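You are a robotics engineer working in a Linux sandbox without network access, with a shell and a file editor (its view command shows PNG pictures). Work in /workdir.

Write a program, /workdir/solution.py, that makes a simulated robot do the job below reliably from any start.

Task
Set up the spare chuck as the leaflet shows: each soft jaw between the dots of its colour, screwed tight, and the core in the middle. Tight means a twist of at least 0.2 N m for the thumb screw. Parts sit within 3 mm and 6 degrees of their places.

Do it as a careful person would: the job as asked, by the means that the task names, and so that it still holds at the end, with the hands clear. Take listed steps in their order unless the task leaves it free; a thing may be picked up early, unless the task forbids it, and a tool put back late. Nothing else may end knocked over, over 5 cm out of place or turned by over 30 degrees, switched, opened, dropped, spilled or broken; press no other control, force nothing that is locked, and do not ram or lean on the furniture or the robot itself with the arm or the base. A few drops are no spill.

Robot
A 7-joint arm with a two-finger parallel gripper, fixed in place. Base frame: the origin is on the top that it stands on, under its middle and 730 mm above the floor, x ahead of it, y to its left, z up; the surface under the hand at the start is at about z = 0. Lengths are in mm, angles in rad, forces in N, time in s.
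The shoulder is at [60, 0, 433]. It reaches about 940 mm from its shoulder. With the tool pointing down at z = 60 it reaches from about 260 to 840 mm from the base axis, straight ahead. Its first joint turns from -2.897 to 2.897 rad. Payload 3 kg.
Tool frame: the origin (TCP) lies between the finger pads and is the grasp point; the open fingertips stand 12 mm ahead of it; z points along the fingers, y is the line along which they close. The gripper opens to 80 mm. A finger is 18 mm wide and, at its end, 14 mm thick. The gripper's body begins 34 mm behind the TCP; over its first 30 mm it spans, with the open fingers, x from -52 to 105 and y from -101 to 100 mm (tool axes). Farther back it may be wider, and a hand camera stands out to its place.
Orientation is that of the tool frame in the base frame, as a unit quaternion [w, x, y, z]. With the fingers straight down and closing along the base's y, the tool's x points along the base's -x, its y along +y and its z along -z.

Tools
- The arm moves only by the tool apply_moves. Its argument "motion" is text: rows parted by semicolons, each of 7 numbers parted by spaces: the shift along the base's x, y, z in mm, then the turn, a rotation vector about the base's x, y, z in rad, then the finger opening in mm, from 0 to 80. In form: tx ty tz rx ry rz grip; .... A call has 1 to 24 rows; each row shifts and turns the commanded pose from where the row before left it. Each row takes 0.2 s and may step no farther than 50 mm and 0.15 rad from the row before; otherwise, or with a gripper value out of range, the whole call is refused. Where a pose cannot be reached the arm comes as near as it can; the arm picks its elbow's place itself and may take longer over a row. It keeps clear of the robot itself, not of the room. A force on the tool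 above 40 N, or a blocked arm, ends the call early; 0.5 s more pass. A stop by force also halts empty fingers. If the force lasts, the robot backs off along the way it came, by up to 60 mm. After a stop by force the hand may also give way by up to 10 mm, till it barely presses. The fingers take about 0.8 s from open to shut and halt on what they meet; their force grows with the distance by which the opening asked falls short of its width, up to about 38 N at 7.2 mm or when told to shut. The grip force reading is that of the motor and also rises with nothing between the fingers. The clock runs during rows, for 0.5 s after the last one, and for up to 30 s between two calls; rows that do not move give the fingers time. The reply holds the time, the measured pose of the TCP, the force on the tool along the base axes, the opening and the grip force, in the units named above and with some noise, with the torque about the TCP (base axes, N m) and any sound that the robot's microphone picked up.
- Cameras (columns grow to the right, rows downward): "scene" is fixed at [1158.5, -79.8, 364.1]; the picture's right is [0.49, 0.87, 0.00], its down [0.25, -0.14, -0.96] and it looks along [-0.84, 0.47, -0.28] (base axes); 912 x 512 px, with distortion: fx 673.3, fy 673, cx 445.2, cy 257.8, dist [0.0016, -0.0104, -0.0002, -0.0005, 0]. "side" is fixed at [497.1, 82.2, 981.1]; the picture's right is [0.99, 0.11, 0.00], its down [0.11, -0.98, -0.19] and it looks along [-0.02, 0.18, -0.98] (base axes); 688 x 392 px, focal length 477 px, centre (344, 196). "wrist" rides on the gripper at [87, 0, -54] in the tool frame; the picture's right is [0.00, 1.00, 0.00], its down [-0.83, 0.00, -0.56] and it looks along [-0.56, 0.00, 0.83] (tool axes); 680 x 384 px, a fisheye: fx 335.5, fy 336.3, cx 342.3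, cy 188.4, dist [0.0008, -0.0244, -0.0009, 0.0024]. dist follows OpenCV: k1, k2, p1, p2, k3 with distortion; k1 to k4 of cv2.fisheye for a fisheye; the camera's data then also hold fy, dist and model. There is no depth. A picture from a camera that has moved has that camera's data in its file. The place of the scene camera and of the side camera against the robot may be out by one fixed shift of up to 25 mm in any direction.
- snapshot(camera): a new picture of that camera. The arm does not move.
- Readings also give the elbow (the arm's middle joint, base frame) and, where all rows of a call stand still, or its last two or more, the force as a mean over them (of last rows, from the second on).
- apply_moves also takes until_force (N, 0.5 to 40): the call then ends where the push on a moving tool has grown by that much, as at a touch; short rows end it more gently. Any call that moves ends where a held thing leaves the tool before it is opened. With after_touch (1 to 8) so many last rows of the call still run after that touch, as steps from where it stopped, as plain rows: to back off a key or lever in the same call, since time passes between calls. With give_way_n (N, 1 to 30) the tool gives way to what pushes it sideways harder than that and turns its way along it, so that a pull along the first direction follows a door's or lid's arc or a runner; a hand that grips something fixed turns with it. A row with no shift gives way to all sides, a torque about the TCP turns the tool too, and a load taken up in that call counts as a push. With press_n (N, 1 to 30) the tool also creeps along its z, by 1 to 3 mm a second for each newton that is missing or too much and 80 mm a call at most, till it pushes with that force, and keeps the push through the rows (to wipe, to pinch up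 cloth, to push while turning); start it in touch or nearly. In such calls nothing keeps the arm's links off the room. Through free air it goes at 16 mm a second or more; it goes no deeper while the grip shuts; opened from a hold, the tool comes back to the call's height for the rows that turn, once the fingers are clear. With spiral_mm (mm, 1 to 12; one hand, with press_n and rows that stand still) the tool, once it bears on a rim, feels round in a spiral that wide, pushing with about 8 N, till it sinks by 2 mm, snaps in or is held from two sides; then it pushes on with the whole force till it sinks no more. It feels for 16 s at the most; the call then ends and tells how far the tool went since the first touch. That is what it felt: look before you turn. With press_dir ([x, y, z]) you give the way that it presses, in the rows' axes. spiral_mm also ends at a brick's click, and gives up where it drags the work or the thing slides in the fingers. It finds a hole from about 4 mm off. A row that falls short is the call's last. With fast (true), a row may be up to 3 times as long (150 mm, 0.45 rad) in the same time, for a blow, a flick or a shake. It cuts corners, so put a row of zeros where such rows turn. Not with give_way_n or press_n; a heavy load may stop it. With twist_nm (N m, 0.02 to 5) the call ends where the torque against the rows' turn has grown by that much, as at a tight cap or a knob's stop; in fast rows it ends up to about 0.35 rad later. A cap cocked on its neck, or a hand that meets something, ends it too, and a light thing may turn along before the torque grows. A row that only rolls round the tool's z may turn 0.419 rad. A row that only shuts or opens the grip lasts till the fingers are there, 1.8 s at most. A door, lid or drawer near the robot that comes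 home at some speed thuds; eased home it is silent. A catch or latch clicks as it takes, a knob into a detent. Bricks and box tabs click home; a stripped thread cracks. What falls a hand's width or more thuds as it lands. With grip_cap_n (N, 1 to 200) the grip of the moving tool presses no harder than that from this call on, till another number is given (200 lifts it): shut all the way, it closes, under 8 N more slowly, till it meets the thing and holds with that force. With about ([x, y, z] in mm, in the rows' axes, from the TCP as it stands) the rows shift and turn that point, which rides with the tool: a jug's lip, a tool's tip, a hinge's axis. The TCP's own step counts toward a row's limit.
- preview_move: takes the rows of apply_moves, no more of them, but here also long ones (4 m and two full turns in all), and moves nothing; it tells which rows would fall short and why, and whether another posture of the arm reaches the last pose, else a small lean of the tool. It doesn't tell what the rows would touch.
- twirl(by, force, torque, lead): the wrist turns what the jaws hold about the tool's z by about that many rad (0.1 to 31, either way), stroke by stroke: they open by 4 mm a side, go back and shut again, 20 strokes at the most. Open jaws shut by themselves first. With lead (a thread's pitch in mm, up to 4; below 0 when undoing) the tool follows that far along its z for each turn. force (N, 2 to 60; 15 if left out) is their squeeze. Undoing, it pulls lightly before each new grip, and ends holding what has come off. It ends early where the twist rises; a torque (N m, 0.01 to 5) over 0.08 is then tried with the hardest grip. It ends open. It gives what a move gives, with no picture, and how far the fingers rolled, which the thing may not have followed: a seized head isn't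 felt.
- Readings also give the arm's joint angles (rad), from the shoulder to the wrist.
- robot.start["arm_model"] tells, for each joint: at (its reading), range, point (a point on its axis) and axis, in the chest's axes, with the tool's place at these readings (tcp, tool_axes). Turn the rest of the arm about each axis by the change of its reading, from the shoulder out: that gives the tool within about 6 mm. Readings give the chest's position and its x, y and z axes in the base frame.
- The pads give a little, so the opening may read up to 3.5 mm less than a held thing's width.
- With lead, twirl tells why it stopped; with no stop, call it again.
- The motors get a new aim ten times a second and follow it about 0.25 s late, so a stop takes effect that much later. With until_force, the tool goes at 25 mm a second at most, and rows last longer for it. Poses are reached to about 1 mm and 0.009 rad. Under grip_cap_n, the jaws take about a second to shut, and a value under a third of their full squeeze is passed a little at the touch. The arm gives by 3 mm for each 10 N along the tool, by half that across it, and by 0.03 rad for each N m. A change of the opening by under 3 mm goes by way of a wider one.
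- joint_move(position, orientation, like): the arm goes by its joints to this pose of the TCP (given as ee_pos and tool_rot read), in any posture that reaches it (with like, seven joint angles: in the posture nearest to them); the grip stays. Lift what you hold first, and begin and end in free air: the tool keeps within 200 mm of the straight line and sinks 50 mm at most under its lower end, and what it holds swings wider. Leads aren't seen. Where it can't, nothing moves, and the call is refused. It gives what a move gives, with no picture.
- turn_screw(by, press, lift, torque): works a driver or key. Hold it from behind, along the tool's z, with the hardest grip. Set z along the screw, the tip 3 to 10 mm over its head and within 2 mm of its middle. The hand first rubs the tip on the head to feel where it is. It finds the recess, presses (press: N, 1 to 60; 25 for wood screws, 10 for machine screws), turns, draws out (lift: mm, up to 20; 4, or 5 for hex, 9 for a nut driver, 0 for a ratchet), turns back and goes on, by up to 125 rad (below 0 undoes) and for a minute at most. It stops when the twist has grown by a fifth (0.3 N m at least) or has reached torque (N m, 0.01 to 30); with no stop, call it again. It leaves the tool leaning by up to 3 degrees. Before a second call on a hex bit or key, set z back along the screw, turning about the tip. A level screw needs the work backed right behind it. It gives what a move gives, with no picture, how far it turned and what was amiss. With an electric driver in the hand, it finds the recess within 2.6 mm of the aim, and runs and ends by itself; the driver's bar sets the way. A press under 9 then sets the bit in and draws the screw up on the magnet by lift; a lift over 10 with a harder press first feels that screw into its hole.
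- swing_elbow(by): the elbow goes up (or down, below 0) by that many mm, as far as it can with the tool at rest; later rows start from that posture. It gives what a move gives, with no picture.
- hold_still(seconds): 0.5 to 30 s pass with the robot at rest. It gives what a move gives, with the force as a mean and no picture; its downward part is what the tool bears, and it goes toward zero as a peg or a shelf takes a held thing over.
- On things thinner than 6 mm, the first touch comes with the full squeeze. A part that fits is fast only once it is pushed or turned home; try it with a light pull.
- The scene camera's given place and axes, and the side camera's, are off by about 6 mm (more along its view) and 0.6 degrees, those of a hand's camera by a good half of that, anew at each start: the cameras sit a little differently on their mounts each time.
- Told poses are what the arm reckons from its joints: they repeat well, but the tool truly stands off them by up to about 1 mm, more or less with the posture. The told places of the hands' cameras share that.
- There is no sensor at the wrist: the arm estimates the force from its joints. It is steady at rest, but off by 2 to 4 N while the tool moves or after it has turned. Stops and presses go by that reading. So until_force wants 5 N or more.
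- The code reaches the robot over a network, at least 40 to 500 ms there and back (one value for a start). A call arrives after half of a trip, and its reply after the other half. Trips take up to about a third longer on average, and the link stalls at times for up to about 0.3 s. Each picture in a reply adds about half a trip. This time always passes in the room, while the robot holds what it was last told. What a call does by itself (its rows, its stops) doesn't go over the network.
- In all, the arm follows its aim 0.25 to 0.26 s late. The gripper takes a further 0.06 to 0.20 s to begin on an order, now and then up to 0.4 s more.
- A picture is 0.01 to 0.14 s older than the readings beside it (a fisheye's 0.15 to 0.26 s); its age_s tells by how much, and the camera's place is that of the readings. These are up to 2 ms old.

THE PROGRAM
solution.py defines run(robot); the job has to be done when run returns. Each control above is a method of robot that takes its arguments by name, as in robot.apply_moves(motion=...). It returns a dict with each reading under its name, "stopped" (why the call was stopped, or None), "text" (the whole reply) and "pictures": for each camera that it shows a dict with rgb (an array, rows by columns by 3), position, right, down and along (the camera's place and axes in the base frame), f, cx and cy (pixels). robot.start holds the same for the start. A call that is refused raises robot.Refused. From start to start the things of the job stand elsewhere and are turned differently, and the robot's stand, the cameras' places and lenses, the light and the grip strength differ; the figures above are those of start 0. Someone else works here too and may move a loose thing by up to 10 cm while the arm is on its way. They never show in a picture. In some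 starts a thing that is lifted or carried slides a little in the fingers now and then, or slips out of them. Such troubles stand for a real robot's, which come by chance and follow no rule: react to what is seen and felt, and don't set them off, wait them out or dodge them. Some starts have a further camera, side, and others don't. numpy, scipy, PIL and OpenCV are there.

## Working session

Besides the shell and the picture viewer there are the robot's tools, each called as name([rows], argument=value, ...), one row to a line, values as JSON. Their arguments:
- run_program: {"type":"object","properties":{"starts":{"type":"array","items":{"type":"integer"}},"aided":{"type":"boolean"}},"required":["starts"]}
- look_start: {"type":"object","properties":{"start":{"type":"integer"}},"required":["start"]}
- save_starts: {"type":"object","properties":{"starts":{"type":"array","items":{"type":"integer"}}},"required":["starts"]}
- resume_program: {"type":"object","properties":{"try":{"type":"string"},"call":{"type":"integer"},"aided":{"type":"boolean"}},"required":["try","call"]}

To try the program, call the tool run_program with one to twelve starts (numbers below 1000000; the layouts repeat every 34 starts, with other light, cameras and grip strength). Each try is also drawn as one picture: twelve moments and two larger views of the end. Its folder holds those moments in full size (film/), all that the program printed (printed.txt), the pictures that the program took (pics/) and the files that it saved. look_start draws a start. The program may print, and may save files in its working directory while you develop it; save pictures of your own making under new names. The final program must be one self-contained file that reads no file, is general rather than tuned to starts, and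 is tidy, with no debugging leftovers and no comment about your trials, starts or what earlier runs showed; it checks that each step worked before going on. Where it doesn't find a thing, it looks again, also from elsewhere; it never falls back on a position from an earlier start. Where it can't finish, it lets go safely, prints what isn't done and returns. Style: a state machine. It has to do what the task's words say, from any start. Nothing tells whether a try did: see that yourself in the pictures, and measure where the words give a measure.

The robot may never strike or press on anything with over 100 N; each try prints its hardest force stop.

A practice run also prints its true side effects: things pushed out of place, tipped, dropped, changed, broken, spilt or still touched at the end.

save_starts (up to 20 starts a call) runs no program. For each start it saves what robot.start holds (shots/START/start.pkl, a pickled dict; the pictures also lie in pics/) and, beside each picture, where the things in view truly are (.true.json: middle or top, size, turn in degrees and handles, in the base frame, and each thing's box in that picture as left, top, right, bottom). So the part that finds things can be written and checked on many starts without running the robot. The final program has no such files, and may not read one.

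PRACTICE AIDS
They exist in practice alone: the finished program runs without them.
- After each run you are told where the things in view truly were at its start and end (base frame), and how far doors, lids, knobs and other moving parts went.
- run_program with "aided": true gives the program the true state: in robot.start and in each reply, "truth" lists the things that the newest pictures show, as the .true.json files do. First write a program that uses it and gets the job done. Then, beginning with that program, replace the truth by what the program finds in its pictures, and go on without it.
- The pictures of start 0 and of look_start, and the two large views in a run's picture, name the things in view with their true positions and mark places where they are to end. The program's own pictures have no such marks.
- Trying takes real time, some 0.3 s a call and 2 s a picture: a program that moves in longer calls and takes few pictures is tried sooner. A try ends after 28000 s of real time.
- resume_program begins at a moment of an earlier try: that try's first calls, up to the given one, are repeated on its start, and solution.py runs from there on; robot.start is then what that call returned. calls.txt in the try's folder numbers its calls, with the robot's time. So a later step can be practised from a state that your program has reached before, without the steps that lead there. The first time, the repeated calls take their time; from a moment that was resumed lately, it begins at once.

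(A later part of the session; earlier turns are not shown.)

```bash
cd /workdir; cat src/j_job.py
```

```text
# ---------------------------------------------------------------------------------------------
# The job
# ---------------------------------------------------------------------------------------------

SEARCH_AZIMUTHS = (0.3, -0.7, 1.2, -1.6, 2.1)
# Views of the chuck that calibrate the camera: turn from the chuck's azimuth, slant, distance, aim to the side.
CALIBRATION_VIEWS = ((0, 0.2, 280, 0), (-1.4, 0.6, 170, 70), (0, 0.6, 150, 0), (1.4, 0, 170, -90), (2.6, 0.4, 200, 90))
SURVEY_TARGETS = grid((-330, -110, 110, 330), (-90, 110), [20])
SEARCH_CELLS = grid(np.arange(-540, 541, 40), np.arange(-320, 321, 40), [22])
# Where a part is tried in turn, along and across the camera's view from where its seat is seen.
TRIES = ((0, 0), (1.7, 0), (-1.7, 0), (3.4, 0), (-3.4, 0), (5.1, 0), (-5.1, 0), (0, 1.4), (0, -1.4))
THREAD_PITCH, TIGHTENING_TORQUE = 1.25, 0.32
MOST_SETBACKS, MOST_SEARCH_VIEWS, MOST_PICKS = 30, 50, 40


class State(Enum):
    FIND_CHUCK = auto()
    SURVEY = auto()
    CHOOSE = auto()
    SEARCH = auto()
    APPROACH = auto()
    PICK = auto()
    INSERT = auto()
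    SET_DOWN = auto()
    CHECK_SEAT = auto()
    TIGHTEN = auto()
    RECOVER = auto()
    TAKE_STOCK = auto()
    FINAL_CHECK = auto()
    PARK = auto()
    DONE = auto()


class Job:
    """The state machine: each state is the method of the same name and returns the next state."""

    def __init__(self, robot):
        self.arm, self.scene, self.calibration = Arm(robot), Scene(), Calibration()
        self.planner = TransferPlanner(self.arm, self.scene)
        self.transfer = None
        self.held = None            # the part in the hand, in the tool's frame
        self.trails = {}            # for each kind, where a part of it that is out of sight was last
        self.fresh = []             # parts seen from close by since the last pick
        self.tight = []             # seats whose screws are tight
        self.setbacks = self.picks = 0
        self.detours = 0            # parts set down since one was last seated

    def run(self):
        state = State.FIND_CHUCK
        while state is not State.DONE:
            try:
                state = getattr(self, state.name.lower())()
            except Setback as setback:
                print(f"{state.name.lower()}: {setback}")
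                self.setbacks += 1
                state = (State.DONE if state is State.PARK
                         else State.RECOVER if self.setbacks < MOST_SETBACKS else State.PARK)
        undone = [seat.name + (" (not tight)" if seat.filled else "") for seat in self.scene.seats if not self.is_done(seat)]
        print("Not done: " + ", ".join(undone) if undone else "The chuck is set up.")

    # ----- What the states share -----

    def is_done(self, seat):
        return seat.filled and (seat.kind is not SCREW or seat in self.tight)

    def current_step(self):
        return next((step for step in self.scene.steps if not all(map(self.is_done, step))), [])

    def riders(self):
        """Points that ride with the tool."""
        points = hand_points(self.arm.width)
        return points if self.held is None else np.r_[points, self.held.skin(8)]

    def travel(self, goal):
        for posture in self.planner.route(goal, self.riders()):
            self.arm.swing(posture)

    def snap(self):
        self.arm.call("hold_still", seconds=0.5)
        data = self.arm.robot.snapshot(camera="wrist")["pictures"]["wrist"]
        return Picture(data, self.calibration, hand_in_view(self.arm.tool, self.arm.width))

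    def look(self, target, distance, **wishes):
        """A list with one picture of a target, or an empty one if the camera can't get to see it."""
        for posture in islice(self.planner.viewpoints(target, distance, self.riders(), **wishes), 4):
            if self.planner.has_route(posture, self.riders()):
                self.travel(posture)
                return [self.snap()]
        return []

    def look_round(self, target, distance, count, avoid=()):
        """Pictures of a target from different sides, away from the places to avoid."""
        pictures = []
        for _ in range(count):
            pictures += self.look(target, distance, slant=0.45, avoid=[*avoid, *(picture.eye for picture in pictures)])
        return pictures

    def views(self, pictures, body):
        """Pictures as views of a body, with all else that may hide it."""
        others = [other for other in self.scene.obstacles(body) if not isinstance(other, Part)
                  or np.linalg.norm(other.position - body.position) > 9]
        if self.held is not None:
            others.append(replace(self.held, pose=self.arm.tool @ self.held.pose))
        return [View(picture, others, None if body is self.scene.chuck else body.position) for picture in pictures]

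    def see_chuck(self, pictures):
        """Correct the chuck's pose from pictures of it, if they show enough of it."""
        views = self.views(pictures, self.scene.chuck)
        if sum(len(view.outline(self.scene.chuck).points) for view in views) < 100:
            return
        chuck = fit_edges(self.scene.chuck, views, on_the_level(2, 0.02), (6, 3, 2))
        share = share_met(chuck, views)
        if share < 0.3:
            raise Setback("the chuck is not seen where it was")
        if share > 0.5:
            self.scene.chuck = chuck

    def see_seated(self, seat, pictures, raised=0.0):
        """The part in a seat as the pictures show it, or None if they don't show it there."""
        expected = self.scene.fitted(seat)
        expected.pose = shifted(expected.pose, raised * Z)
        views = self.views(pictures, expected)
        part = fit_edges(expected, views, np.diag([1, 1, 0.7, 0.01, 0.01, 0.03]))
        sighting = appraise(part, views)
        in_place = (np.linalg.norm(part.position - expected.position) < 2.7
                    and np.linalg.norm(turn_between(expected.pose, part.pose)) < 0.1)
        return sighting if in_place and sighting.quality > (0.55 if seat.kind is TENON else 0.45) else None

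    def screw_height(self, seat, pictures):
        """How far a screw stands above its tight position, or None if it is not in its hole."""
        sightings = [self.see_seated(seat, pictures, raised) for raised in np.linspace(0, SCREW.thread + 2, 5)]
        best = max(filter(None, sightings), key=lambda sighting: sighting.support, default=None)
        return best and best.part.position[2] - self.scene.fitted(seat).position[2]

    def is_filled(self, seat, pictures):
        return (self.screw_height if seat.kind is SCREW else self.see_seated)(seat, pictures) is not None

    def examine(self, seat):
        """Look at a seat from outside the chuck, then from the sides, till its part is seen in it; whether it is.

        A tenon block must be seen from two sides, as a tipped one can look right from one.
        """
        place = self.scene.fitted(seat)
        heading = np.arctan2(place.pose[1, 0], place.pose[0, 0]) + np.pi
        top = place.position * (1, 1, 0) + Z * (place.skin()[:, 2].max() + 8)
        seat.filled = True      # the hand keeps clear of what may be there
        pictures, needed = [], 2 if seat.kind is TENON else 1
        for side in (0, 1.6, -1.6, 0.8):
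            pictures += self.look(top, 150, slant=0.6, heading=heading + side)
            self.see_chuck(pictures[-1:])
            if len(pictures) >= needed and self.is_filled(seat, pictures[-needed:]):
                return True
        seat.filled = False
        self.trails[seat.kind] = [place.position] + self.trails.get(seat.kind, [])
        return False

    def review(self, count):
        """Look round the chuck, and closer at each seat of the steps so far that is not as it is thought to be."""
        scene = self.scene
        pictures = self.look_round(scene.chuck.position + 130 * Z, 145, count)
        if not pictures:
            raise Setback("the camera cannot be brought to the chuck")
        self.see_chuck(pictures)
        for seat in scene.seats:
            due = seat.filled or seat in self.current_step()
            if due and not scene.covers(seat) and self.is_filled(seat, pictures) != seat.filled:
                self.examine(seat)
        self.tight = [seat for seat in self.tight if seat.filled]

    def note(self, sightings):
        """Enter sightings among the loose parts, in place of what they overlap."""
        for sighting in sightings:
            part = sighting.part
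            self.scene.loose = [other for other in self.scene.loose if other.distance(part.position) > 5] + [part]

    def forget(self, part):
        self.scene.loose.remove(part)
        self.trails[part.kind] = [part.position]

    def wanted_kinds(self):
        return [kind for kind in KINDS if self.scene.open_seats(kind)]

    def missing_kinds(self):
        """The kinds of the step in hand of which too few loose parts are known."""
        return [kind for kind in KINDS if any(seat.kind is kind for seat in self.current_step())
                and sum(part.kind is kind for part in self.scene.loose) < len(self.scene.open_seats(kind))]

    def next_parts(self):
        """The known parts for the step in hand. Few seats suit those that lie, and screws off the rack may topple."""
        kinds = [seat.kind for seat in self.current_step() if not seat.filled]
        return sorted((part for part in self.scene.loose if part.kind in kinds),
                      key=lambda part: (part not in self.fresh, not part.lies, self.planner.lift_for(part)))

    def inspect(self, point, avoid):
        """Look closely round a point and enter the parts there; they are returned."""
        pictures = self.look_round(point, 190, 2, avoid)
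        known = [part for part in self.scene.loose if np.linalg.norm(part.position - point) > 40]
        sightings = find_parts(pictures, self.wanted_kinds(), self.scene, self.missing_kinds(), (point, 130), 0.54, known)
        self.note(sightings)
        self.fresh += [sighting.part for sighting in sightings]
        avoid += [picture.eye for picture in pictures]
        return [sighting.part for sighting in sightings]

    def lies_otherwise(self, jaw, picture):
        """Whether a close picture shows a jaw another way round or up than was thought; it is then entered anew."""
        others = [other for other in self.scene.loose if other is not jaw]
        support = appraise(jaw, self.views([picture], jaw)).support
        better = [sighting for sighting in find_parts([picture], [jaw.kind], self.scene, [jaw.kind], (jaw.position, 15), 0.7, others)
                  if sighting.support > support + 0.5 and np.linalg.norm(turn_between(sighting.part.pose, jaw.pose)) > 0.5]
        self.note(better)
        return bool(better)

    def check_grip(self):
        if not self.transfer.grasp.fits(self.arm.width):
            raise Setback(f"the fingers are {self.arm.width:.0f} mm apart, not on the {self.transfer.part.kind.name}")

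    def see_in_hand(self, picture):
        """Correct the pose of the part in the hand. If it has slid, its way to the goal is planned anew."""
        self.check_grip()
        tool, grasp = self.arm.tool, self.transfer.grasp
        part = find_in_hand(replace(self.held, pose=tool @ self.held.pose), picture, tool)
        held = np.linalg.inv(tool) @ part.pose
        self.held = replace(part, pose=held)
        if np.linalg.norm(np.r_[held[:3, 3] - grasp.held[:3, 3], 45 * turn_between(grasp.held, held)]) > 4:
            print(f"the {part.kind.name} has slid in the fingers")
            grasp.tool, grasp.held, grasp.slid = grasp.tool @ grasp.held @ np.linalg.inv(held), held, True
            transfer = self.planner.aimed(self.transfer, self.planner.goals_like(self.transfer.goal, part.kind))
            if transfer is None:
                raise Setback(f"the {part.kind.name} cannot be put in its place as it is held")
            self.transfer = transfer
            self.travel(transfer.hover)

    def pull_to(self, goal):
        """Draw the part in the hand straight to a pose; if it catches, ease off and try again."""
        for _ in range(3):
            self.arm.slide(goal, pace=6, until_force=20)
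            if "force" not in self.arm.stopped:
                break
        if self.arm.stopped:
            raise Setback(f"lifting was stopped: {self.arm.stopped}")

    def sinks_in(self, home):
        """Lower the part in the hand till it bears, feeling for its seat if need be; whether it is in.

        A part that has slid may hang higher or lower than it looks. A screw is not rubbed round the rim,
        as it would tilt in the fingers.
        """
        arm, kind, rise, slid = self.arm, self.held.kind, self.transfer.goal.rise, self.transfer.grasp.slid
        arm.slide(shifted(home, ((rise or -2) - 5 * slid) * Z), pace=2.5, until_force=6)
        if kind is not SCREW and (slid or arm.position[2] - home[2, 3] > rise + 2):
            arm.rows(np.zeros(6), 5, press_n=8, press_dir=[0, 0, -1], spiral_mm=3.5)
            if "sank" not in arm.stopped:
                return False
        return -4 - 4 * slid < arm.position[2] - home[2, 3] < min(rise + 3.5 + 2 * slid, kind.entry - 3)

    def offset_of_mouth(self, seat, picture):
        """How far the hole that a screw must enter lies beside its thread; the jaw has some play."""
        if seat.kind is SCREW:
            jaw = self.scene.steps[2][self.scene.steps[3].index(seat)]
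            sighting = self.see_seated(jaw, [picture])
            if sighting:
                return (outward(sighting.part.pose, JAW_HOLE) - outward(self.scene.fitted(jaw).pose, JAW_HOLE))[0] * (1, 1, 0)
        return np.zeros(3)

    def resists_turning(self):
        """Grip the screw between the fingers and turn it a little; whether it took the tightening torque."""
        self.arm.set_opening(0)
        self.arm.rows(np.r_[0, 0, 0, -0.04 * Z], 14, twist_nm=TIGHTENING_TORQUE + 0.03)
        return "torque grew" in self.arm.stopped

    def twirls_home(self):
        """Give the screw between the fingers some turns; whether it took the tightening torque."""
        self.arm.call("twirl", by=18, force=15, torque=TIGHTENING_TORQUE, lead=THREAD_PITCH)
        return "torque asked" in self.arm.stopped

    def let_go(self):
        """Open the fingers a little and draw them back."""
        self.arm.set_opening(self.transfer.grasp.release)
        self.held = None
        self.arm.slide(drawn_back(self.arm.tool, 20), pace=8)
        self.arm.slide(drawn_back(self.arm.tool, 45))

    def withdraw(self):
        """Open the fingers, draw them back from what is near, and raise the hand."""
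        arm = self.arm
        arm.set_opening(max(arm.width + RELEASE, 30))
        if self.scene.clearance(outward(arm.tool, self.riders())) < 25:
            arm.slide(drawn_back(arm.tool, 60), pace=10, until_force=15)
        arm.slide(shifted(arm.tool, max(230 - arm.position[2], 0) * Z))

    # ----- The states -----

    def find_chuck(self):
        for azimuth in SEARCH_AZIMUTHS:
            heading = turn(Z, azimuth)
            tool = pose(heading @ (370, 0, 450) + (60, 0, 0), tool_rotation(azimuth, 0.3))
            self.travel(self.arm.kinematics.solve(tool[None])[0][0])
            frame, score = find_dots(self.snap(), heading @ (450, 0, 0), 600)
            if score > 4:
                break
        else:
            raise Setback("the chuck is not in sight")
        self.scene.chuck, self.scene.board = Body(CHUCK, frame), Body(BOARD, frame)
        azimuth, pictures, chucks = np.arctan2(frame[1, 3], frame[0, 3]), [], []
        for swing, slant, distance, side in CALIBRATION_VIEWS:
            target = self.scene.chuck.position + turn(Z, azimuth + swing) @ (0, side, 63)
            for picture in self.look(target, distance, slant=slant, heading=azimuth + swing):
                frame, score = find_dots(picture, self.scene.chuck.position, 130)
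                if score > 3.5:
                    self.scene.chuck, self.scene.board = Body(CHUCK, frame), Body(BOARD, frame)
                    pictures.append(picture)
                    chucks.append(self.scene.chuck)
        if len(pictures) < 3:
            raise Setback("too few pictures show the chuck")
        chuck = calibrate(pictures, chucks, self.calibration)
        if share_met(chuck, [View(picture) for picture in pictures]) < 0.55:
            raise Setback("the pictures of the chuck disagree")
        self.scene.chuck, self.scene.board = chuck, Body(BOARD, chuck.pose)
        self.calibration.done = True
        return State.SURVEY

    def survey(self):
        targets, pictures = list(outward(self.scene.board.pose, SURVEY_TARGETS)), []
        while targets:
            nearest = np.argmin(np.linalg.norm(np.array(targets) - self.arm.position, axis=1))
            pictures += self.look(targets.pop(nearest), 290)
        self.scene.loose = []
        sightings = find_parts(pictures, self.wanted_kinds(), self.scene, least=0.52)
        for kind in KINDS:
            alike = sorted((sighting for sighting in sightings if sighting.part.kind is kind),
                           key=lambda sighting: -sighting.quality)
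            self.note(alike[:len(self.scene.open_seats(kind))])
        return State.CHOOSE

    def choose(self):
        """Plan the next transfer for the step in hand."""
        step, parts = self.current_step(), self.next_parts()
        self.scene.loose = [part for part in self.scene.loose if self.scene.open_seats(part.kind)]
        if not step:
            return State.FINAL_CHECK
        if any(seat.filled and not self.is_done(seat) for seat in step):
            return State.TIGHTEN
        if self.picks >= MOST_PICKS:
            return State.PARK
        for transfer in self.planner.transfers(parts):
            if self.planner.has_route(transfer.approach, self.riders()):
                self.transfer = transfer
                return State.APPROACH
        for part in parts:
            print(f"choose: no way to take the {part.kind.name} as it was seen")
            self.forget(part)
        self.setbacks += 3 * bool(parts)
        return State.SEARCH if self.setbacks < MOST_SETBACKS else State.PARK

    def search(self):
        """Look for a missing part of the step in hand: where one was last, then wherever has been seen least."""
        scene, kinds = self.scene, self.missing_kinds()
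        if not kinds:
            return State.CHOOSE
        cells = outward(scene.board.pose, SEARCH_CELLS)
        cells[:, 2] += 70 * (scene.chuck.distance(cells) < 5)
        cells = cells[(scene.clearance(cells[:, None]) > 4) & (cells[:, 0] > -60)]
        seen = 0.006 * np.maximum(SHEET.distance(inward(scene.board.pose, cells * (1, 1, 0))), 0)
        trail = [point for kind in kinds for point in self.trails.get(kind, [])]
        if trail:
            seen += np.min([np.linalg.norm((cells - point)[:, :2], axis=1) for point in trail], 0) / 400
        eyes, close_eyes, inspected = [], [], []
        for _ in range(MOST_SEARCH_VIEWS):
            cell = seen.argmin()
            seen += 0.5 * (np.linalg.norm(cells - cells[cell], axis=1) < 50)
            for picture in self.look(cells[cell], 240, avoid=eyes):
                eyes.append(picture.eye)
                shown = View(picture, scene.obstacles()).shows(cells)
                seen += shown * ramp(np.linalg.norm(cells - picture.eye, axis=1), 340, 240)
                clues = find_parts([picture], self.wanted_kinds(), scene, kinds, least=0.45, known=scene.loose)
                for clue in sorted(clues, key=lambda clue: -clue.quality):
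                    point = clue.part.showy_point
                    if clue.part.kind in kinds and sum(np.linalg.norm(point - other) < 25 for other in inspected) < 2:
                        inspected.append(point)
                        if any(part.kind in kinds for part in self.inspect(point, close_eyes)):
                            return State.CHOOSE
        if not eyes:
            raise Setback("the camera cannot be brought over the bench")
        print(f"search: no {kinds[0].name} is to be found")
        return State.CHOOSE if self.next_parts() else State.PARK

    def approach(self):
        """Go in front of the part and take a last look at it and at what is round it."""
        transfer, arm = self.transfer, self.arm
        arm.set_opening(transfer.grasp.opening)
        self.travel(transfer.approach)
        picture, part = self.snap(), transfer.part
        views = self.views([picture], part)
        hidden = len(views[0].outline(part).points) < 0.6 * len(View(picture).outline(part).points)
        if not (hidden and part in self.fresh):
            seen = fit_edges(part, views, on_the_level(3, 0.1), (8, 4, 2.5, 2))
            if hidden or appraise(seen, views).quality < (0.4 if part.kind is TENON else 0.55):
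                print(f"approach: the {part.kind.name} is not seen where it was")
                self.forget(part)
                self.setbacks += 1
                return State.SEARCH if self.setbacks < MOST_SETBACKS else State.PARK
            transfer.grasp.tool = seen.pose @ np.linalg.inv(part.pose) @ transfer.grasp.tool
            part.pose = seen.pose
        kinds = [kind for kind in self.wanted_kinds() if kind is not TENON]     # one picture is too little for those
        self.note(find_parts([picture], kinds, self.scene, near=(part.position, 130), least=0.62, known=self.scene.loose))
        path = np.array(self.planner.pick_path(transfer.grasp.tool, transfer.lift))
        postures = arm.kinematics.solve(path, np.tile(arm.angles, (len(path), 1)))[0]
        if (self.planner.room_along(path, postures, transfer.grasp.opening, part) < 0.5
                or part.shape is JAW_SHAPE and self.lies_otherwise(part, picture)):
            self.fresh.append(part)
            self.setbacks += 1
            return State.CHOOSE if self.setbacks < MOST_SETBACKS else State.PARK
        return State.PICK

    def pick(self):
        transfer, arm = self.transfer, self.arm
        tool = transfer.grasp.tool
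        self.picks, self.fresh = self.picks + 1, []
        self.forget(transfer.part)
        arm.settle(drawn_back(tool, 32))
        arm.slide(tool, pace=5, until_force=8)
        if arm.stopped and np.linalg.norm(arm.position - tool[:3, 3]) > 2.5:
            raise Setback(f"the hand met something on its way to the {transfer.part.kind.name}")
        held = transfer.grasp.held.copy()
        held[[0, 2], 3] = inward(arm.tool, transfer.part.position)[[0, 2]]
        arm.set_opening(0)
        self.check_grip()
        self.held = replace(transfer.part, pose=held)
        for goal in (shifted(tool, transfer.lift * Z), drawn_back(shifted(tool, transfer.lift * Z), 50)):
            self.pull_to(goal)
        self.check_grip()
        return State.INSERT if transfer.goal.seat else State.SET_DOWN

    def insert(self):
        """Bring the part over its seat, look at both, and lower it in."""
        arm, kind, seat = self.arm, self.held.kind, self.transfer.goal.seat
        self.travel(self.transfer.hover)
        for along, across in TRIES if kind is SCREW else TRIES[:3]:
            picture, hover = self.snap(), arm.tool
            self.see_chuck([picture])
            offset = self.offset_of_mouth(seat, picture) + along * np.cross(Z, hover[:3, 1]) + across * hover[:3, 1]
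            self.see_in_hand(picture)
            if kind is TENON and self.transfer.grasp.slid:
                raise Setback("the tenon block is held by too little to be pushed in")
            home = self.scene.chuck.pose @ self.transfer.goal.place @ np.linalg.inv(self.held.pose)
            arm.slide(shifted(home, offset + (kind.entry + 10) * Z), pace=5, until_force=10)
            arm.settle(shifted(home, offset + (kind.entry + 5) * Z))
            inside = self.sinks_in(home)
            self.check_grip()
            if inside:
                self.let_go()
                return State.CHECK_SEAT
            print(f"insert: the {seat.name} does not go in")
            arm.slide(shifted(arm.tool, (home[2, 3] + kind.entry + 6 - arm.position[2]) * Z), pace=8)
            arm.slide(shifted(home, (kind.entry + HOVER) * Z), pace=12)
        raise Setback(f"the {seat.name} did not go in")

    def set_down(self):
        self.travel(self.transfer.hover)
        self.check_grip()
        if not self.transfer.grasp.play:
            self.see_in_hand(self.snap())
        goal = self.transfer.goal.pose
        tool = goal @ np.linalg.inv(self.held.pose)
        self.arm.slide(shifted(tool, 15 * Z), pace=12)
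        self.arm.slide(shifted(tool, -2 * Z), pace=3, until_force=5)
        self.let_go()
        self.planner.shun(self.transfer)
        self.trails[self.transfer.part.kind] = [goal[:3, 3]]
        self.inspect(goal[:3, 3], [])
        self.detours += 1
        return State.TAKE_STOCK if self.detours % 4 else State.SURVEY

    def check_seat(self):
        seat = self.transfer.goal.seat
        self.trails[seat.kind] = []
        if not self.examine(seat):
            raise Setback(f"the {seat.name} is not seen in its place")
        print(f"{seat.name}: in place")
        self.planner.mishaps, self.detours = [], 0
        return State.CHOOSE

    def tighten(self):
        arm = self.arm
        seat = next(seat for seat in self.current_step() if seat.filled and not self.is_done(seat))
        arm.set_opening(38)
        head = self.scene.fitted(seat).position + (24 + SCREW.thread) * Z
        tools = pose(head, tool_rotation(np.arange(24) * np.pi / 12, 0))
        choice = self.planner.cheapest([[tool, drawn_back(tool, 60)] for tool in tools], np.zeros(24), 38, None)
        if choice is None:
            raise Setback(f"the {seat.name} is out of reach")
        self.travel(choice[2])
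        above, felt = drawn_back(tools[choice[1]], 60), False
        for _ in range(9):
            pictures = [self.snap()]
            self.see_chuck(pictures)
            height = self.screw_height(seat, pictures)
            if height is None:
                raise Setback(f"the {seat.name} is not seen in its hole")
            if felt and height < 2.6:
                print(f"{seat.name}: tight")
                self.tight.append(seat)
                return State.CHOOSE
            tool = pose(self.scene.fitted(seat).position + (24 + max(height, 2.5)) * Z, above[:3, :3])
            arm.settle(shifted(tool, 20 * Z))
            arm.slide(tool, pace=5, until_force=8)
            if arm.stopped:
                raise Setback(f"the hand met something on its way to the {seat.name}")
            felt = height < 3 and self.resists_turning() or self.twirls_home()
            arm.set_opening(38)
            arm.slide(shifted(arm.tool, 20 * Z), pace=10)
            arm.slide(shifted(arm.tool, (above[2, 3] - arm.position[2]) * Z))
            arm.swing(choice[2])
        raise Setback(f"the {seat.name} does not get tight")

    def recover(self):
        """Get the hand free, and put down what it still holds."""
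        arm = self.arm
        if self.transfer:
            self.planner.shun(self.transfer)
        if self.held is not None and self.transfer.grasp.fits(arm.width):
            arm.slide(shifted(arm.tool, 30 * Z), pace=8, until_force=15)
            transfer = self.planner.put_back(self.transfer)
            if transfer:
                self.transfer = transfer
                return State.SET_DOWN
        if self.held is not None:
            self.trails[self.held.kind] = list(np.linspace(self.transfer.part.position, arm.position, 5))
            self.held = None
        self.withdraw()
        return State.TAKE_STOCK if self.calibration.done else State.FIND_CHUCK

    def take_stock(self):
        """Find the chuck anew and see which seats are filled."""
        for picture in self.look(self.scene.chuck.position + 80 * Z, 280):
            frame, score = find_dots(picture, self.scene.chuck.position, 150)
            if score > 3.5:
                self.scene.chuck = Body(CHUCK, frame)
        self.review(2)
        return State.SEARCH

    def final_check(self):
        self.review(3)
        return State.CHOOSE if self.current_step() else State.PARK

    def park(self):
        self.withdraw()
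        return State.DONE


def run(robot):
    Job(robot).run()
```

```bash
cd /workdir; cat src/h_transfers.py
```

```text
# ---------------------------------------------------------------------------------------------
# Planning how a part is taken and where it is put
# ---------------------------------------------------------------------------------------------

PITCHES = np.radians([0, 10, -10, 20, -20, 28, -28, 35, -35, 40, 45, 50, 55, 60])
# Twists and offsets from which closing fingers sweep a part to where they can hold it.
SWEEPS = [*product((0.26, -0.26, 0.52, -0.52, 0.78), [0]), *product([0], (14, -14, 26, -26)),
          *product((0.4, -0.4), (22, -22))]
STAND_OFF = 70.0        # the hand comes and leaves along its fingers over this distance
HOVER = 38.0            # a part waits this far above the rim of its seat
RELEASE = 9.0           # the fingers open by this much to let go
LEAST_ROOM = 1.8        # between the hand and anything else
DOUBT = 2.2             # more is left next to other loose parts, whose places are less sure
LEAST_CONTACT = 20      # mm² between a pad and a part


@dataclass
class Style:
    """A way to take a part, in its own frame."""
    closing: np.ndarray
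    hold: np.ndarray
    pitch: float
    higher: float           # the pads take it that much higher than they could
    price: float
    rise: float = None      # for a part that is to end upright: how far it need not go into its seat
    tip: float = 0.0        # for a part that is set down: how far it is tipped over, or left leaning
    twist: float = 0.0      # the fingers close that much askew to it
    aside: float = 0.0      # and that far beside it


@dataclass
class Grasp:
    tool: np.ndarray        # where the tool takes the part
    held: np.ndarray        # the part in the tool's frame
    width: float
    opening: float
    price: float
    play: float = 0.0       # how much wider the fingers may stay if they sweep it up
    slid: bool = False      # the part has moved between the pads since

    @property
    def release(self):
        return self.width + self.play + RELEASE

    def fits(self, width):
        """Whether fingers that stand this far apart have the part between them."""
        return -4 < width - self.width < 2 + self.play


@dataclass
class Goal:
    pose: np.ndarray        # of the part, as it is let go
    drop: float             # how far it comes straight down to get there
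    seat: Seat = None       # none if the part is only set down
    rise: float = 0.0       # how far it has yet to sink into its seat
    price: float = 0.0
    place: np.ndarray = None    # where it comes to rest in its seat, in the chuck's frame


@dataclass
class Transfer:
    part: Part
    grasp: Grasp
    lift: float             # straight up, before the hand draws back
    approach: np.ndarray    # the posture in front of the part
    price: float
    goal: Goal = None
    hover: np.ndarray = None    # the posture above the goal


def tilt_price(tilt):
    return 0.6 * np.abs(tilt) + 1.2 * tilt ** 2


def drawn_back(tool, distance):
    return shifted(tool, -distance * tool[:3, 2])


def grasps_of(part, style, scene):
    """The grasps of one style all round a part; they all hold it alike."""
    kind, closing = part.kind, style.closing
    floor, hold = part.skin()[:, 2].min(), style.hold - closing * (closing @ style.hold)
    span = np.arange(0, 30, 0.25)
    width = 2 * span[kind.shape.distance(hold + span[:, None] * closing) <= 0].max()
    pad, grasps = grid(np.arange(-7.5, 8), [width / 2 - 0.15], np.arange(-6, 10)), []
    for symmetry in kind.symmetries:
        frame = pose(part.position, turn(Z, style.twist) @ part.pose[:3, :3] @ symmetry)
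        across, axis = frame[:3, :3] @ closing, frame[:3, 2]
        if abs(across[2]) > 0.2 or kind is TENON and axis[2] < -0.5:
            continue
        down = unit(across * across[2] - Z)
        rotation = np.c_[np.cross(across, down), across, down] @ turn(Y, style.pitch)
        frame = shifted(frame, style.aside * across)
        tool, play, opening = pose(outward(frame, hold[None])[0], rotation), 0, width + 11
        if style.twist or style.aside:
            skin = inward(tool, part.skin(3))
            extent = skin[np.abs(skin[:, 0]) < 14, 1]
            play, opening = max(np.ptp(extent) - width, 0.1), 2 * np.abs(extent).max() + 11
        if style.rise is not None:
            if rotation[:, 2] @ axis > -0.4:
                continue
            lowest = inward(frame, outward(tool, PAD_CORNERS))[:, 2].min()
            tool = shifted(tool, axis * max(kind.finger_floor - style.rise - lowest, 0))
        tool = shifted(tool, style.higher * Z)
        for points, room in ((fingers(round(opening)).surface(9), 2.5), (HAND_BODY.surface(24), 4)):
            points = outward(tool, points)
            tool = shifted(tool, Z * max((np.maximum(scene.ground_under(points), floor) + room - points[:, 2]).max(), 0))
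        contact = np.sum(kind.shape.distance(inward(frame, outward(tool, pad))) < 0)
        contact *= 2.5 if kind.is_round and closing[2] == 0 else 1
        grasp = Grasp(tool, np.linalg.inv(tool) @ frame, width, opening, 2 * ramp(contact, 85, LEAST_CONTACT), play)
        if contact > LEAST_CONTACT and opening <= 80 and not (play and sweeps_more(grasp, part, scene)):
            grasps.append(grasp)
    return grasps


def sweeps_more(grasp, part, scene):
    """Whether the closing fingers, or the part that they push, meet anything else."""
    swept = [outward(grasp.tool, fingers(opening).surface(9)) for opening in range(int(grasp.width), int(grasp.opening), 14)]
    return scene.clearance(np.concatenate([*swept, outward(grasp.tool @ grasp.held, part.shape.surface(6)) + 2 * Z]), part) < 1


class TransferPlanner(Planner):
    def __init__(self, arm, scene):
        super().__init__(arm, scene)
        self.mishaps = []       # poses of the tool in transfers that failed; the like of them cost more

    def shun(self, transfer):
        self.mishaps += [transfer.grasp.tool, transfer.goal.pose @ np.linalg.inv(transfer.grasp.held)]

    def cheapest(self, paths, prices, opening, part, load=None):
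        """The price and index of the best path of the tool, and the posture at its second pose; or None.

        A path begins where the part is taken or let go. A load rides along its last two poses.
        """
        paths, body = np.array(paths), HAND_BODY.surface(24)
        angles, usable = self.kinematics.solve(paths[:, 0])
        slack = self.kinematics.slack(angles)
        indices = np.flatnonzero(usable & (slack > 0.1))
        ends, angles = paths[indices, 0], angles[indices]
        rooms = self.clearance(ends, angles, body), self.scene.clearance(outward(ends, fingers(round(opening)).surface(9)))
        prices = (np.array(prices)[indices] + 4 * np.maximum(0.45 - slack[indices], 0) + tilt_price(tilt_of(ends))
                  + 0.1 * self.effort(self.arm.angles, angles) + ramp(rooms[0], 12, 0) + ramp(rooms[1], 5, 0))
        for mishap in self.mishaps if len(ends) else []:
            gaps = np.c_[(ends - mishap)[:, :3, 3] / 40, turn_between(mishap, ends) / 0.3]
            prices += 0.7 * np.exp(-(gaps ** 2).sum(1))
        for best in np.argsort(prices):
            if min(rooms[0][best], rooms[1][best]) > LEAST_ROOM:
                path = paths[indices[best]]
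                postures, reached = self.kinematics.solve(path, np.tile(angles[best], (len(path), 1)))
                if (reached.all() and self.kinematics.slack(postures).min() > 0.1
                        and self.room_along(path, postures, opening, part, load) > LEAST_ROOM):
                    return prices[best], indices[best], postures[1]
        return None

    def gaps_to_others(self, part, points):
        """How near some points come to each of the other loose parts."""
        return {other: other.distance(points).min() for other in self.scene.loose if other is not part
                and np.abs(points - other.position).max(-1).min() < 35 + FAR}

    def room_along(self, path, postures, opening, part, load=None):
        points = hand_points(opening, fine=True)
        room = min([self.clearance(path, postures, points).min()]
                   + [gap - DOUBT for gap in self.gaps_to_others(part, outward(path, points)).values()])
        return room if load is None else min(room, self.scene.clearance(outward(path[-2:], load), part).min())

    def lift_for(self, part):
        """Far enough to draw a part out of a hole that it stands in."""
        foot = part.position * (1, 1, 0) + Z * (part.skin()[:, 2].min() + 6)
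        return 42.0 if self.scene.clearance(foot[None], part) < 1 else 4.0

    def pick_path(self, tool, lift):
        lifted = shifted(tool, lift * Z)
        return ([tool] + [drawn_back(tool, distance) for distance in (STAND_OFF, 56, 44, 35, 27, 20, 13, 7)]
                + [lifted, drawn_back(lifted, 20), drawn_back(lifted, 50)])

    def aimed(self, transfer, goals):
        """A transfer with the best of some goals, or None."""
        tools = [goal.pose @ np.linalg.inv(transfer.grasp.held) for goal in goals]
        paths = [[tool] + [shifted(tool, share * goal.drop * Z) for share in (1, 0.6, 0.35, 0.15)]
                 + [drawn_back(tool, distance) for distance in (10, 20, 32, 48, STAND_OFF)] for tool, goal in zip(tools, goals)]
        put = self.cheapest(paths, [goal.price for goal in goals], transfer.grasp.release, transfer.part)
        return put and replace(transfer, goal=goals[put[1]], hover=put[2], price=transfer.price + put[0])

    def best_of(self, part, styles, goals_for):
        """The cheapest transfer of a part in one of some styles, or None."""
        best, lift = None, self.lift_for(part)
        for style in sorted(styles, key=lambda style: style.price + tilt_price(style.pitch)):
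            if best and style.price + tilt_price(style.pitch) > best.price - 1:
                break
            grasps = grasps_of(part, style, self.scene)
            pick = grasps and self.cheapest([self.pick_path(grasp.tool, lift) for grasp in grasps],
                                            [grasp.price for grasp in grasps], grasps[0].opening, part,
                                            outward(grasps[0].held, part.shape.surface(6)))
            if pick:
                grasp = grasps[pick[1]]
                transfer = self.aimed(Transfer(part, grasp, lift, pick[2], style.price + pick[0]),
                                      goals_for(style, grasp))
                best = min(filter(None, (best, transfer)), key=lambda transfer: transfer.price, default=None)
        return best

    def seat_goals(self, seats, rise):
        """Goals that let a part go that far above one of some seats."""
        kind = seats[0].kind
        places = [(seat, seat.place @ pose(kind.thread * Z, symmetry))
                  for seat in seats for symmetry in kind.symmetries if symmetry[2, 2] > 0]
        return [Goal(shifted(self.scene.chuck.pose @ place, rise * Z), HOVER + kind.entry - rise, seat, rise,
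                     rise / kind.entry, place) for seat, place in places]

    def goals_like(self, goal, kind):
        """Goals that serve as well as a given one."""
        if goal.seat is None:
            return [replace(goal, pose=pose(goal.pose[:3, 3], yaw @ goal.pose[:3, :3])) for yaw in ROUND]
        return [other for share in (0, 0.25, 0.5) for other in self.seat_goals([goal.seat], share * kind.entry)]

    def to_seat(self, part):
        """A transfer of a part into an open seat, or None."""
        kind, seats = part.kind, self.scene.open_seats(part.kind)
        styles = [Style(closing, np.array(hold), pitch, higher, 0.4 * rank + index // 2 + 0.5 * share + higher / 8,
                        rise=share * kind.entry)
                  for (rank, hold), (index, closing), (share, higher), pitch
                  in product(enumerate(kind.holds), enumerate(kind.closings),
                             ((0, 0), (0.25, 0), (0.5, 0), (0.25, 4), (0.5, 7)), PITCHES)]
        return self.best_of(part, styles, lambda style, grasp: self.seat_goals(seats, style.rise))

    def free_spots(self, part, far_from=()):
        """Places on the board in easy reach, with much room round them and still more round some points."""
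        spots = outward(self.scene.board.pose, grid(np.arange(-350, 351, 25), np.arange(-80, 131, 25), [BOARD_TOP]))
        others = [body for body in self.scene.obstacles(part) if body is not self.scene.board]
        room = np.min([solid.distance(inward(self.scene.board.pose, spots)) for solid in BOARD.solids[1:]]
                      + [body.distance(spots + 20 * Z) for body in others]
                      + [np.linalg.norm(spots - point, axis=1) - 200 for point in far_from], axis=0)
        reach = np.linalg.norm((spots - self.kinematics.shoulder)[:, :2], axis=1)
        merit = np.minimum(room, 110) - 0.3 * np.maximum(np.abs(reach - 480) - 60, 0)
        chosen = []
        for spot in spots[np.argsort(-merit)]:
            if len(chosen) < 5 and all(np.linalg.norm(spot - other) > 70 for other in chosen):
                chosen.append(spot)
        return chosen

    def set_down_goals(self, part, rotation, spots):
        """Goals that put a part on free spots. One that lies there should be easy to take from its top."""
        height = 0.5 - (part.shape.surface(3) @ rotation[2]).min()
        poses = pose(np.repeat(spots, len(ROUND), 0) + height * Z, np.tile(ROUND @ rotation, (len(spots), 1, 1)))
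        prices = np.repeat(np.arange(len(spots)) * 0.3, len(ROUND))
        if abs(rotation[2, 2]) < 0.5:
            tools = pose(poses[:, :3, 3] + 30 * Z, tool_rotation(np.arctan2(poses[:, 1, 2], poses[:, 0, 2]), 0.8))
            angles, reached = self.kinematics.solve(tools)
            room = self.clearance(tools, angles, HAND_BODY.surface(24) - 20 * Z, part)
            prices += 3 * (~reached + ramp(self.kinematics.slack(angles), 0.45, 0.2) + ramp(room, 35, 15))
        return [Goal(frame, 60.0, price=price) for frame, price in zip(poses, prices)]

    def to_upright(self, part):
        """A transfer that stands a lying part on a free spot, or None. It rights itself from a small lean."""
        kind, spots = part.kind, self.free_spots(part)
        if not part.lies:
            return None

        def goals_for(style, grasp):
            ahead, across = grasp.held[:2, :3]      # the tool's axes in the part's frame
            return self.set_down_goals(part, turn(across, -np.sign(ahead[2]) * style.tip), spots)

        styles = [Style(closing, np.array(hold), pitch, 0, 0.4 * rank + 3 * lean, share * kind.entry, lean)
                  for (rank, hold), closing, lean, share, pitch
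                  in product(enumerate(kind.holds), kind.closings, kind.leans, (0, 0.5), PITCHES)]
        return self.best_of(part, styles, goals_for)

    def to_board(self, part, sweeping=False, far_from=()):
        """A transfer to a free spot, or None. A part that stands on its head is laid over there."""
        kind, spots = part.kind, self.free_spots(part, far_from)
        if kind is SCREW and part.pose[2, 2] > 0.5:     # it would not stand there
            return None

        def goals_for(style, grasp):
            return self.set_down_goals(part, grasp.tool[:3, :3] @ turn(Y, -style.tip) @ grasp.held[:3, :3], spots)

        inverted = kind is not TENON and part.pose[2, 2] < -0.5
        holds, tips = ([kind.tail], np.radians([88, 76, 66])) if inverted else (kind.holds, [0])
        styles = [Style(closing, np.array(hold), pitch, higher, 0.4 * rank + 0.3 * index + order + higher / 8, tip=tip)
                  for (rank, hold), (index, closing), (order, tip), higher, pitch
                  in product(enumerate(holds), enumerate(kind.closings + (Z,)), enumerate(tips), (0, 4, 7), PITCHES)]
        if sweeping:
            styles = [replace(style, twist=twist, aside=aside, price=style.price + 3 * abs(twist) + abs(aside) / 12)
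                      for style in styles if style.higher != 4 and tuple(style.hold) == holds[0] for twist, aside in SWEEPS]
        return self.best_of(part, styles, goals_for)

    def transfers_of(self, parts):
        """Transfers that take one of some parts to a seat or nearer to that, the most direct first."""
        for plan in (self.to_seat, self.to_upright, self.to_board, partial(self.to_board, sweeping=True)):
            yield from filter(None, map(plan, parts))

    def in_the_way(self, part):
        """The loose parts that keep the hand from one which it could take if they were gone, the nearest first."""
        loose, self.scene.loose = self.scene.loose, [part]
        transfer = next(self.transfers_of([part]), None)
        self.scene.loose = loose
        if transfer is None:
            return []
        path = np.array(self.pick_path(transfer.grasp.tool, transfer.lift))
        gaps = self.gaps_to_others(part, outward(path, hand_points(transfer.grasp.opening, fine=True)))
        return [other for other in sorted(gaps, key=gaps.get) if gaps[other] < 12]

    def transfers(self, parts):
        """The same, and after them transfers that make room for those."""
        yield from self.transfers_of(parts)
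        for part in parts:
            yield from filter(None, map(partial(self.to_board, far_from=[part.position]), self.in_the_way(part)))

    def put_back(self, transfer):
        """The transfer of a part in the hand to a free spot, lying as it was taken; or None."""
        rotation = (transfer.grasp.tool @ transfer.grasp.held)[:3, :3]
        return self.aimed(transfer, self.set_down_goals(transfer.part, rotation, self.free_spots(transfer.part)))
```

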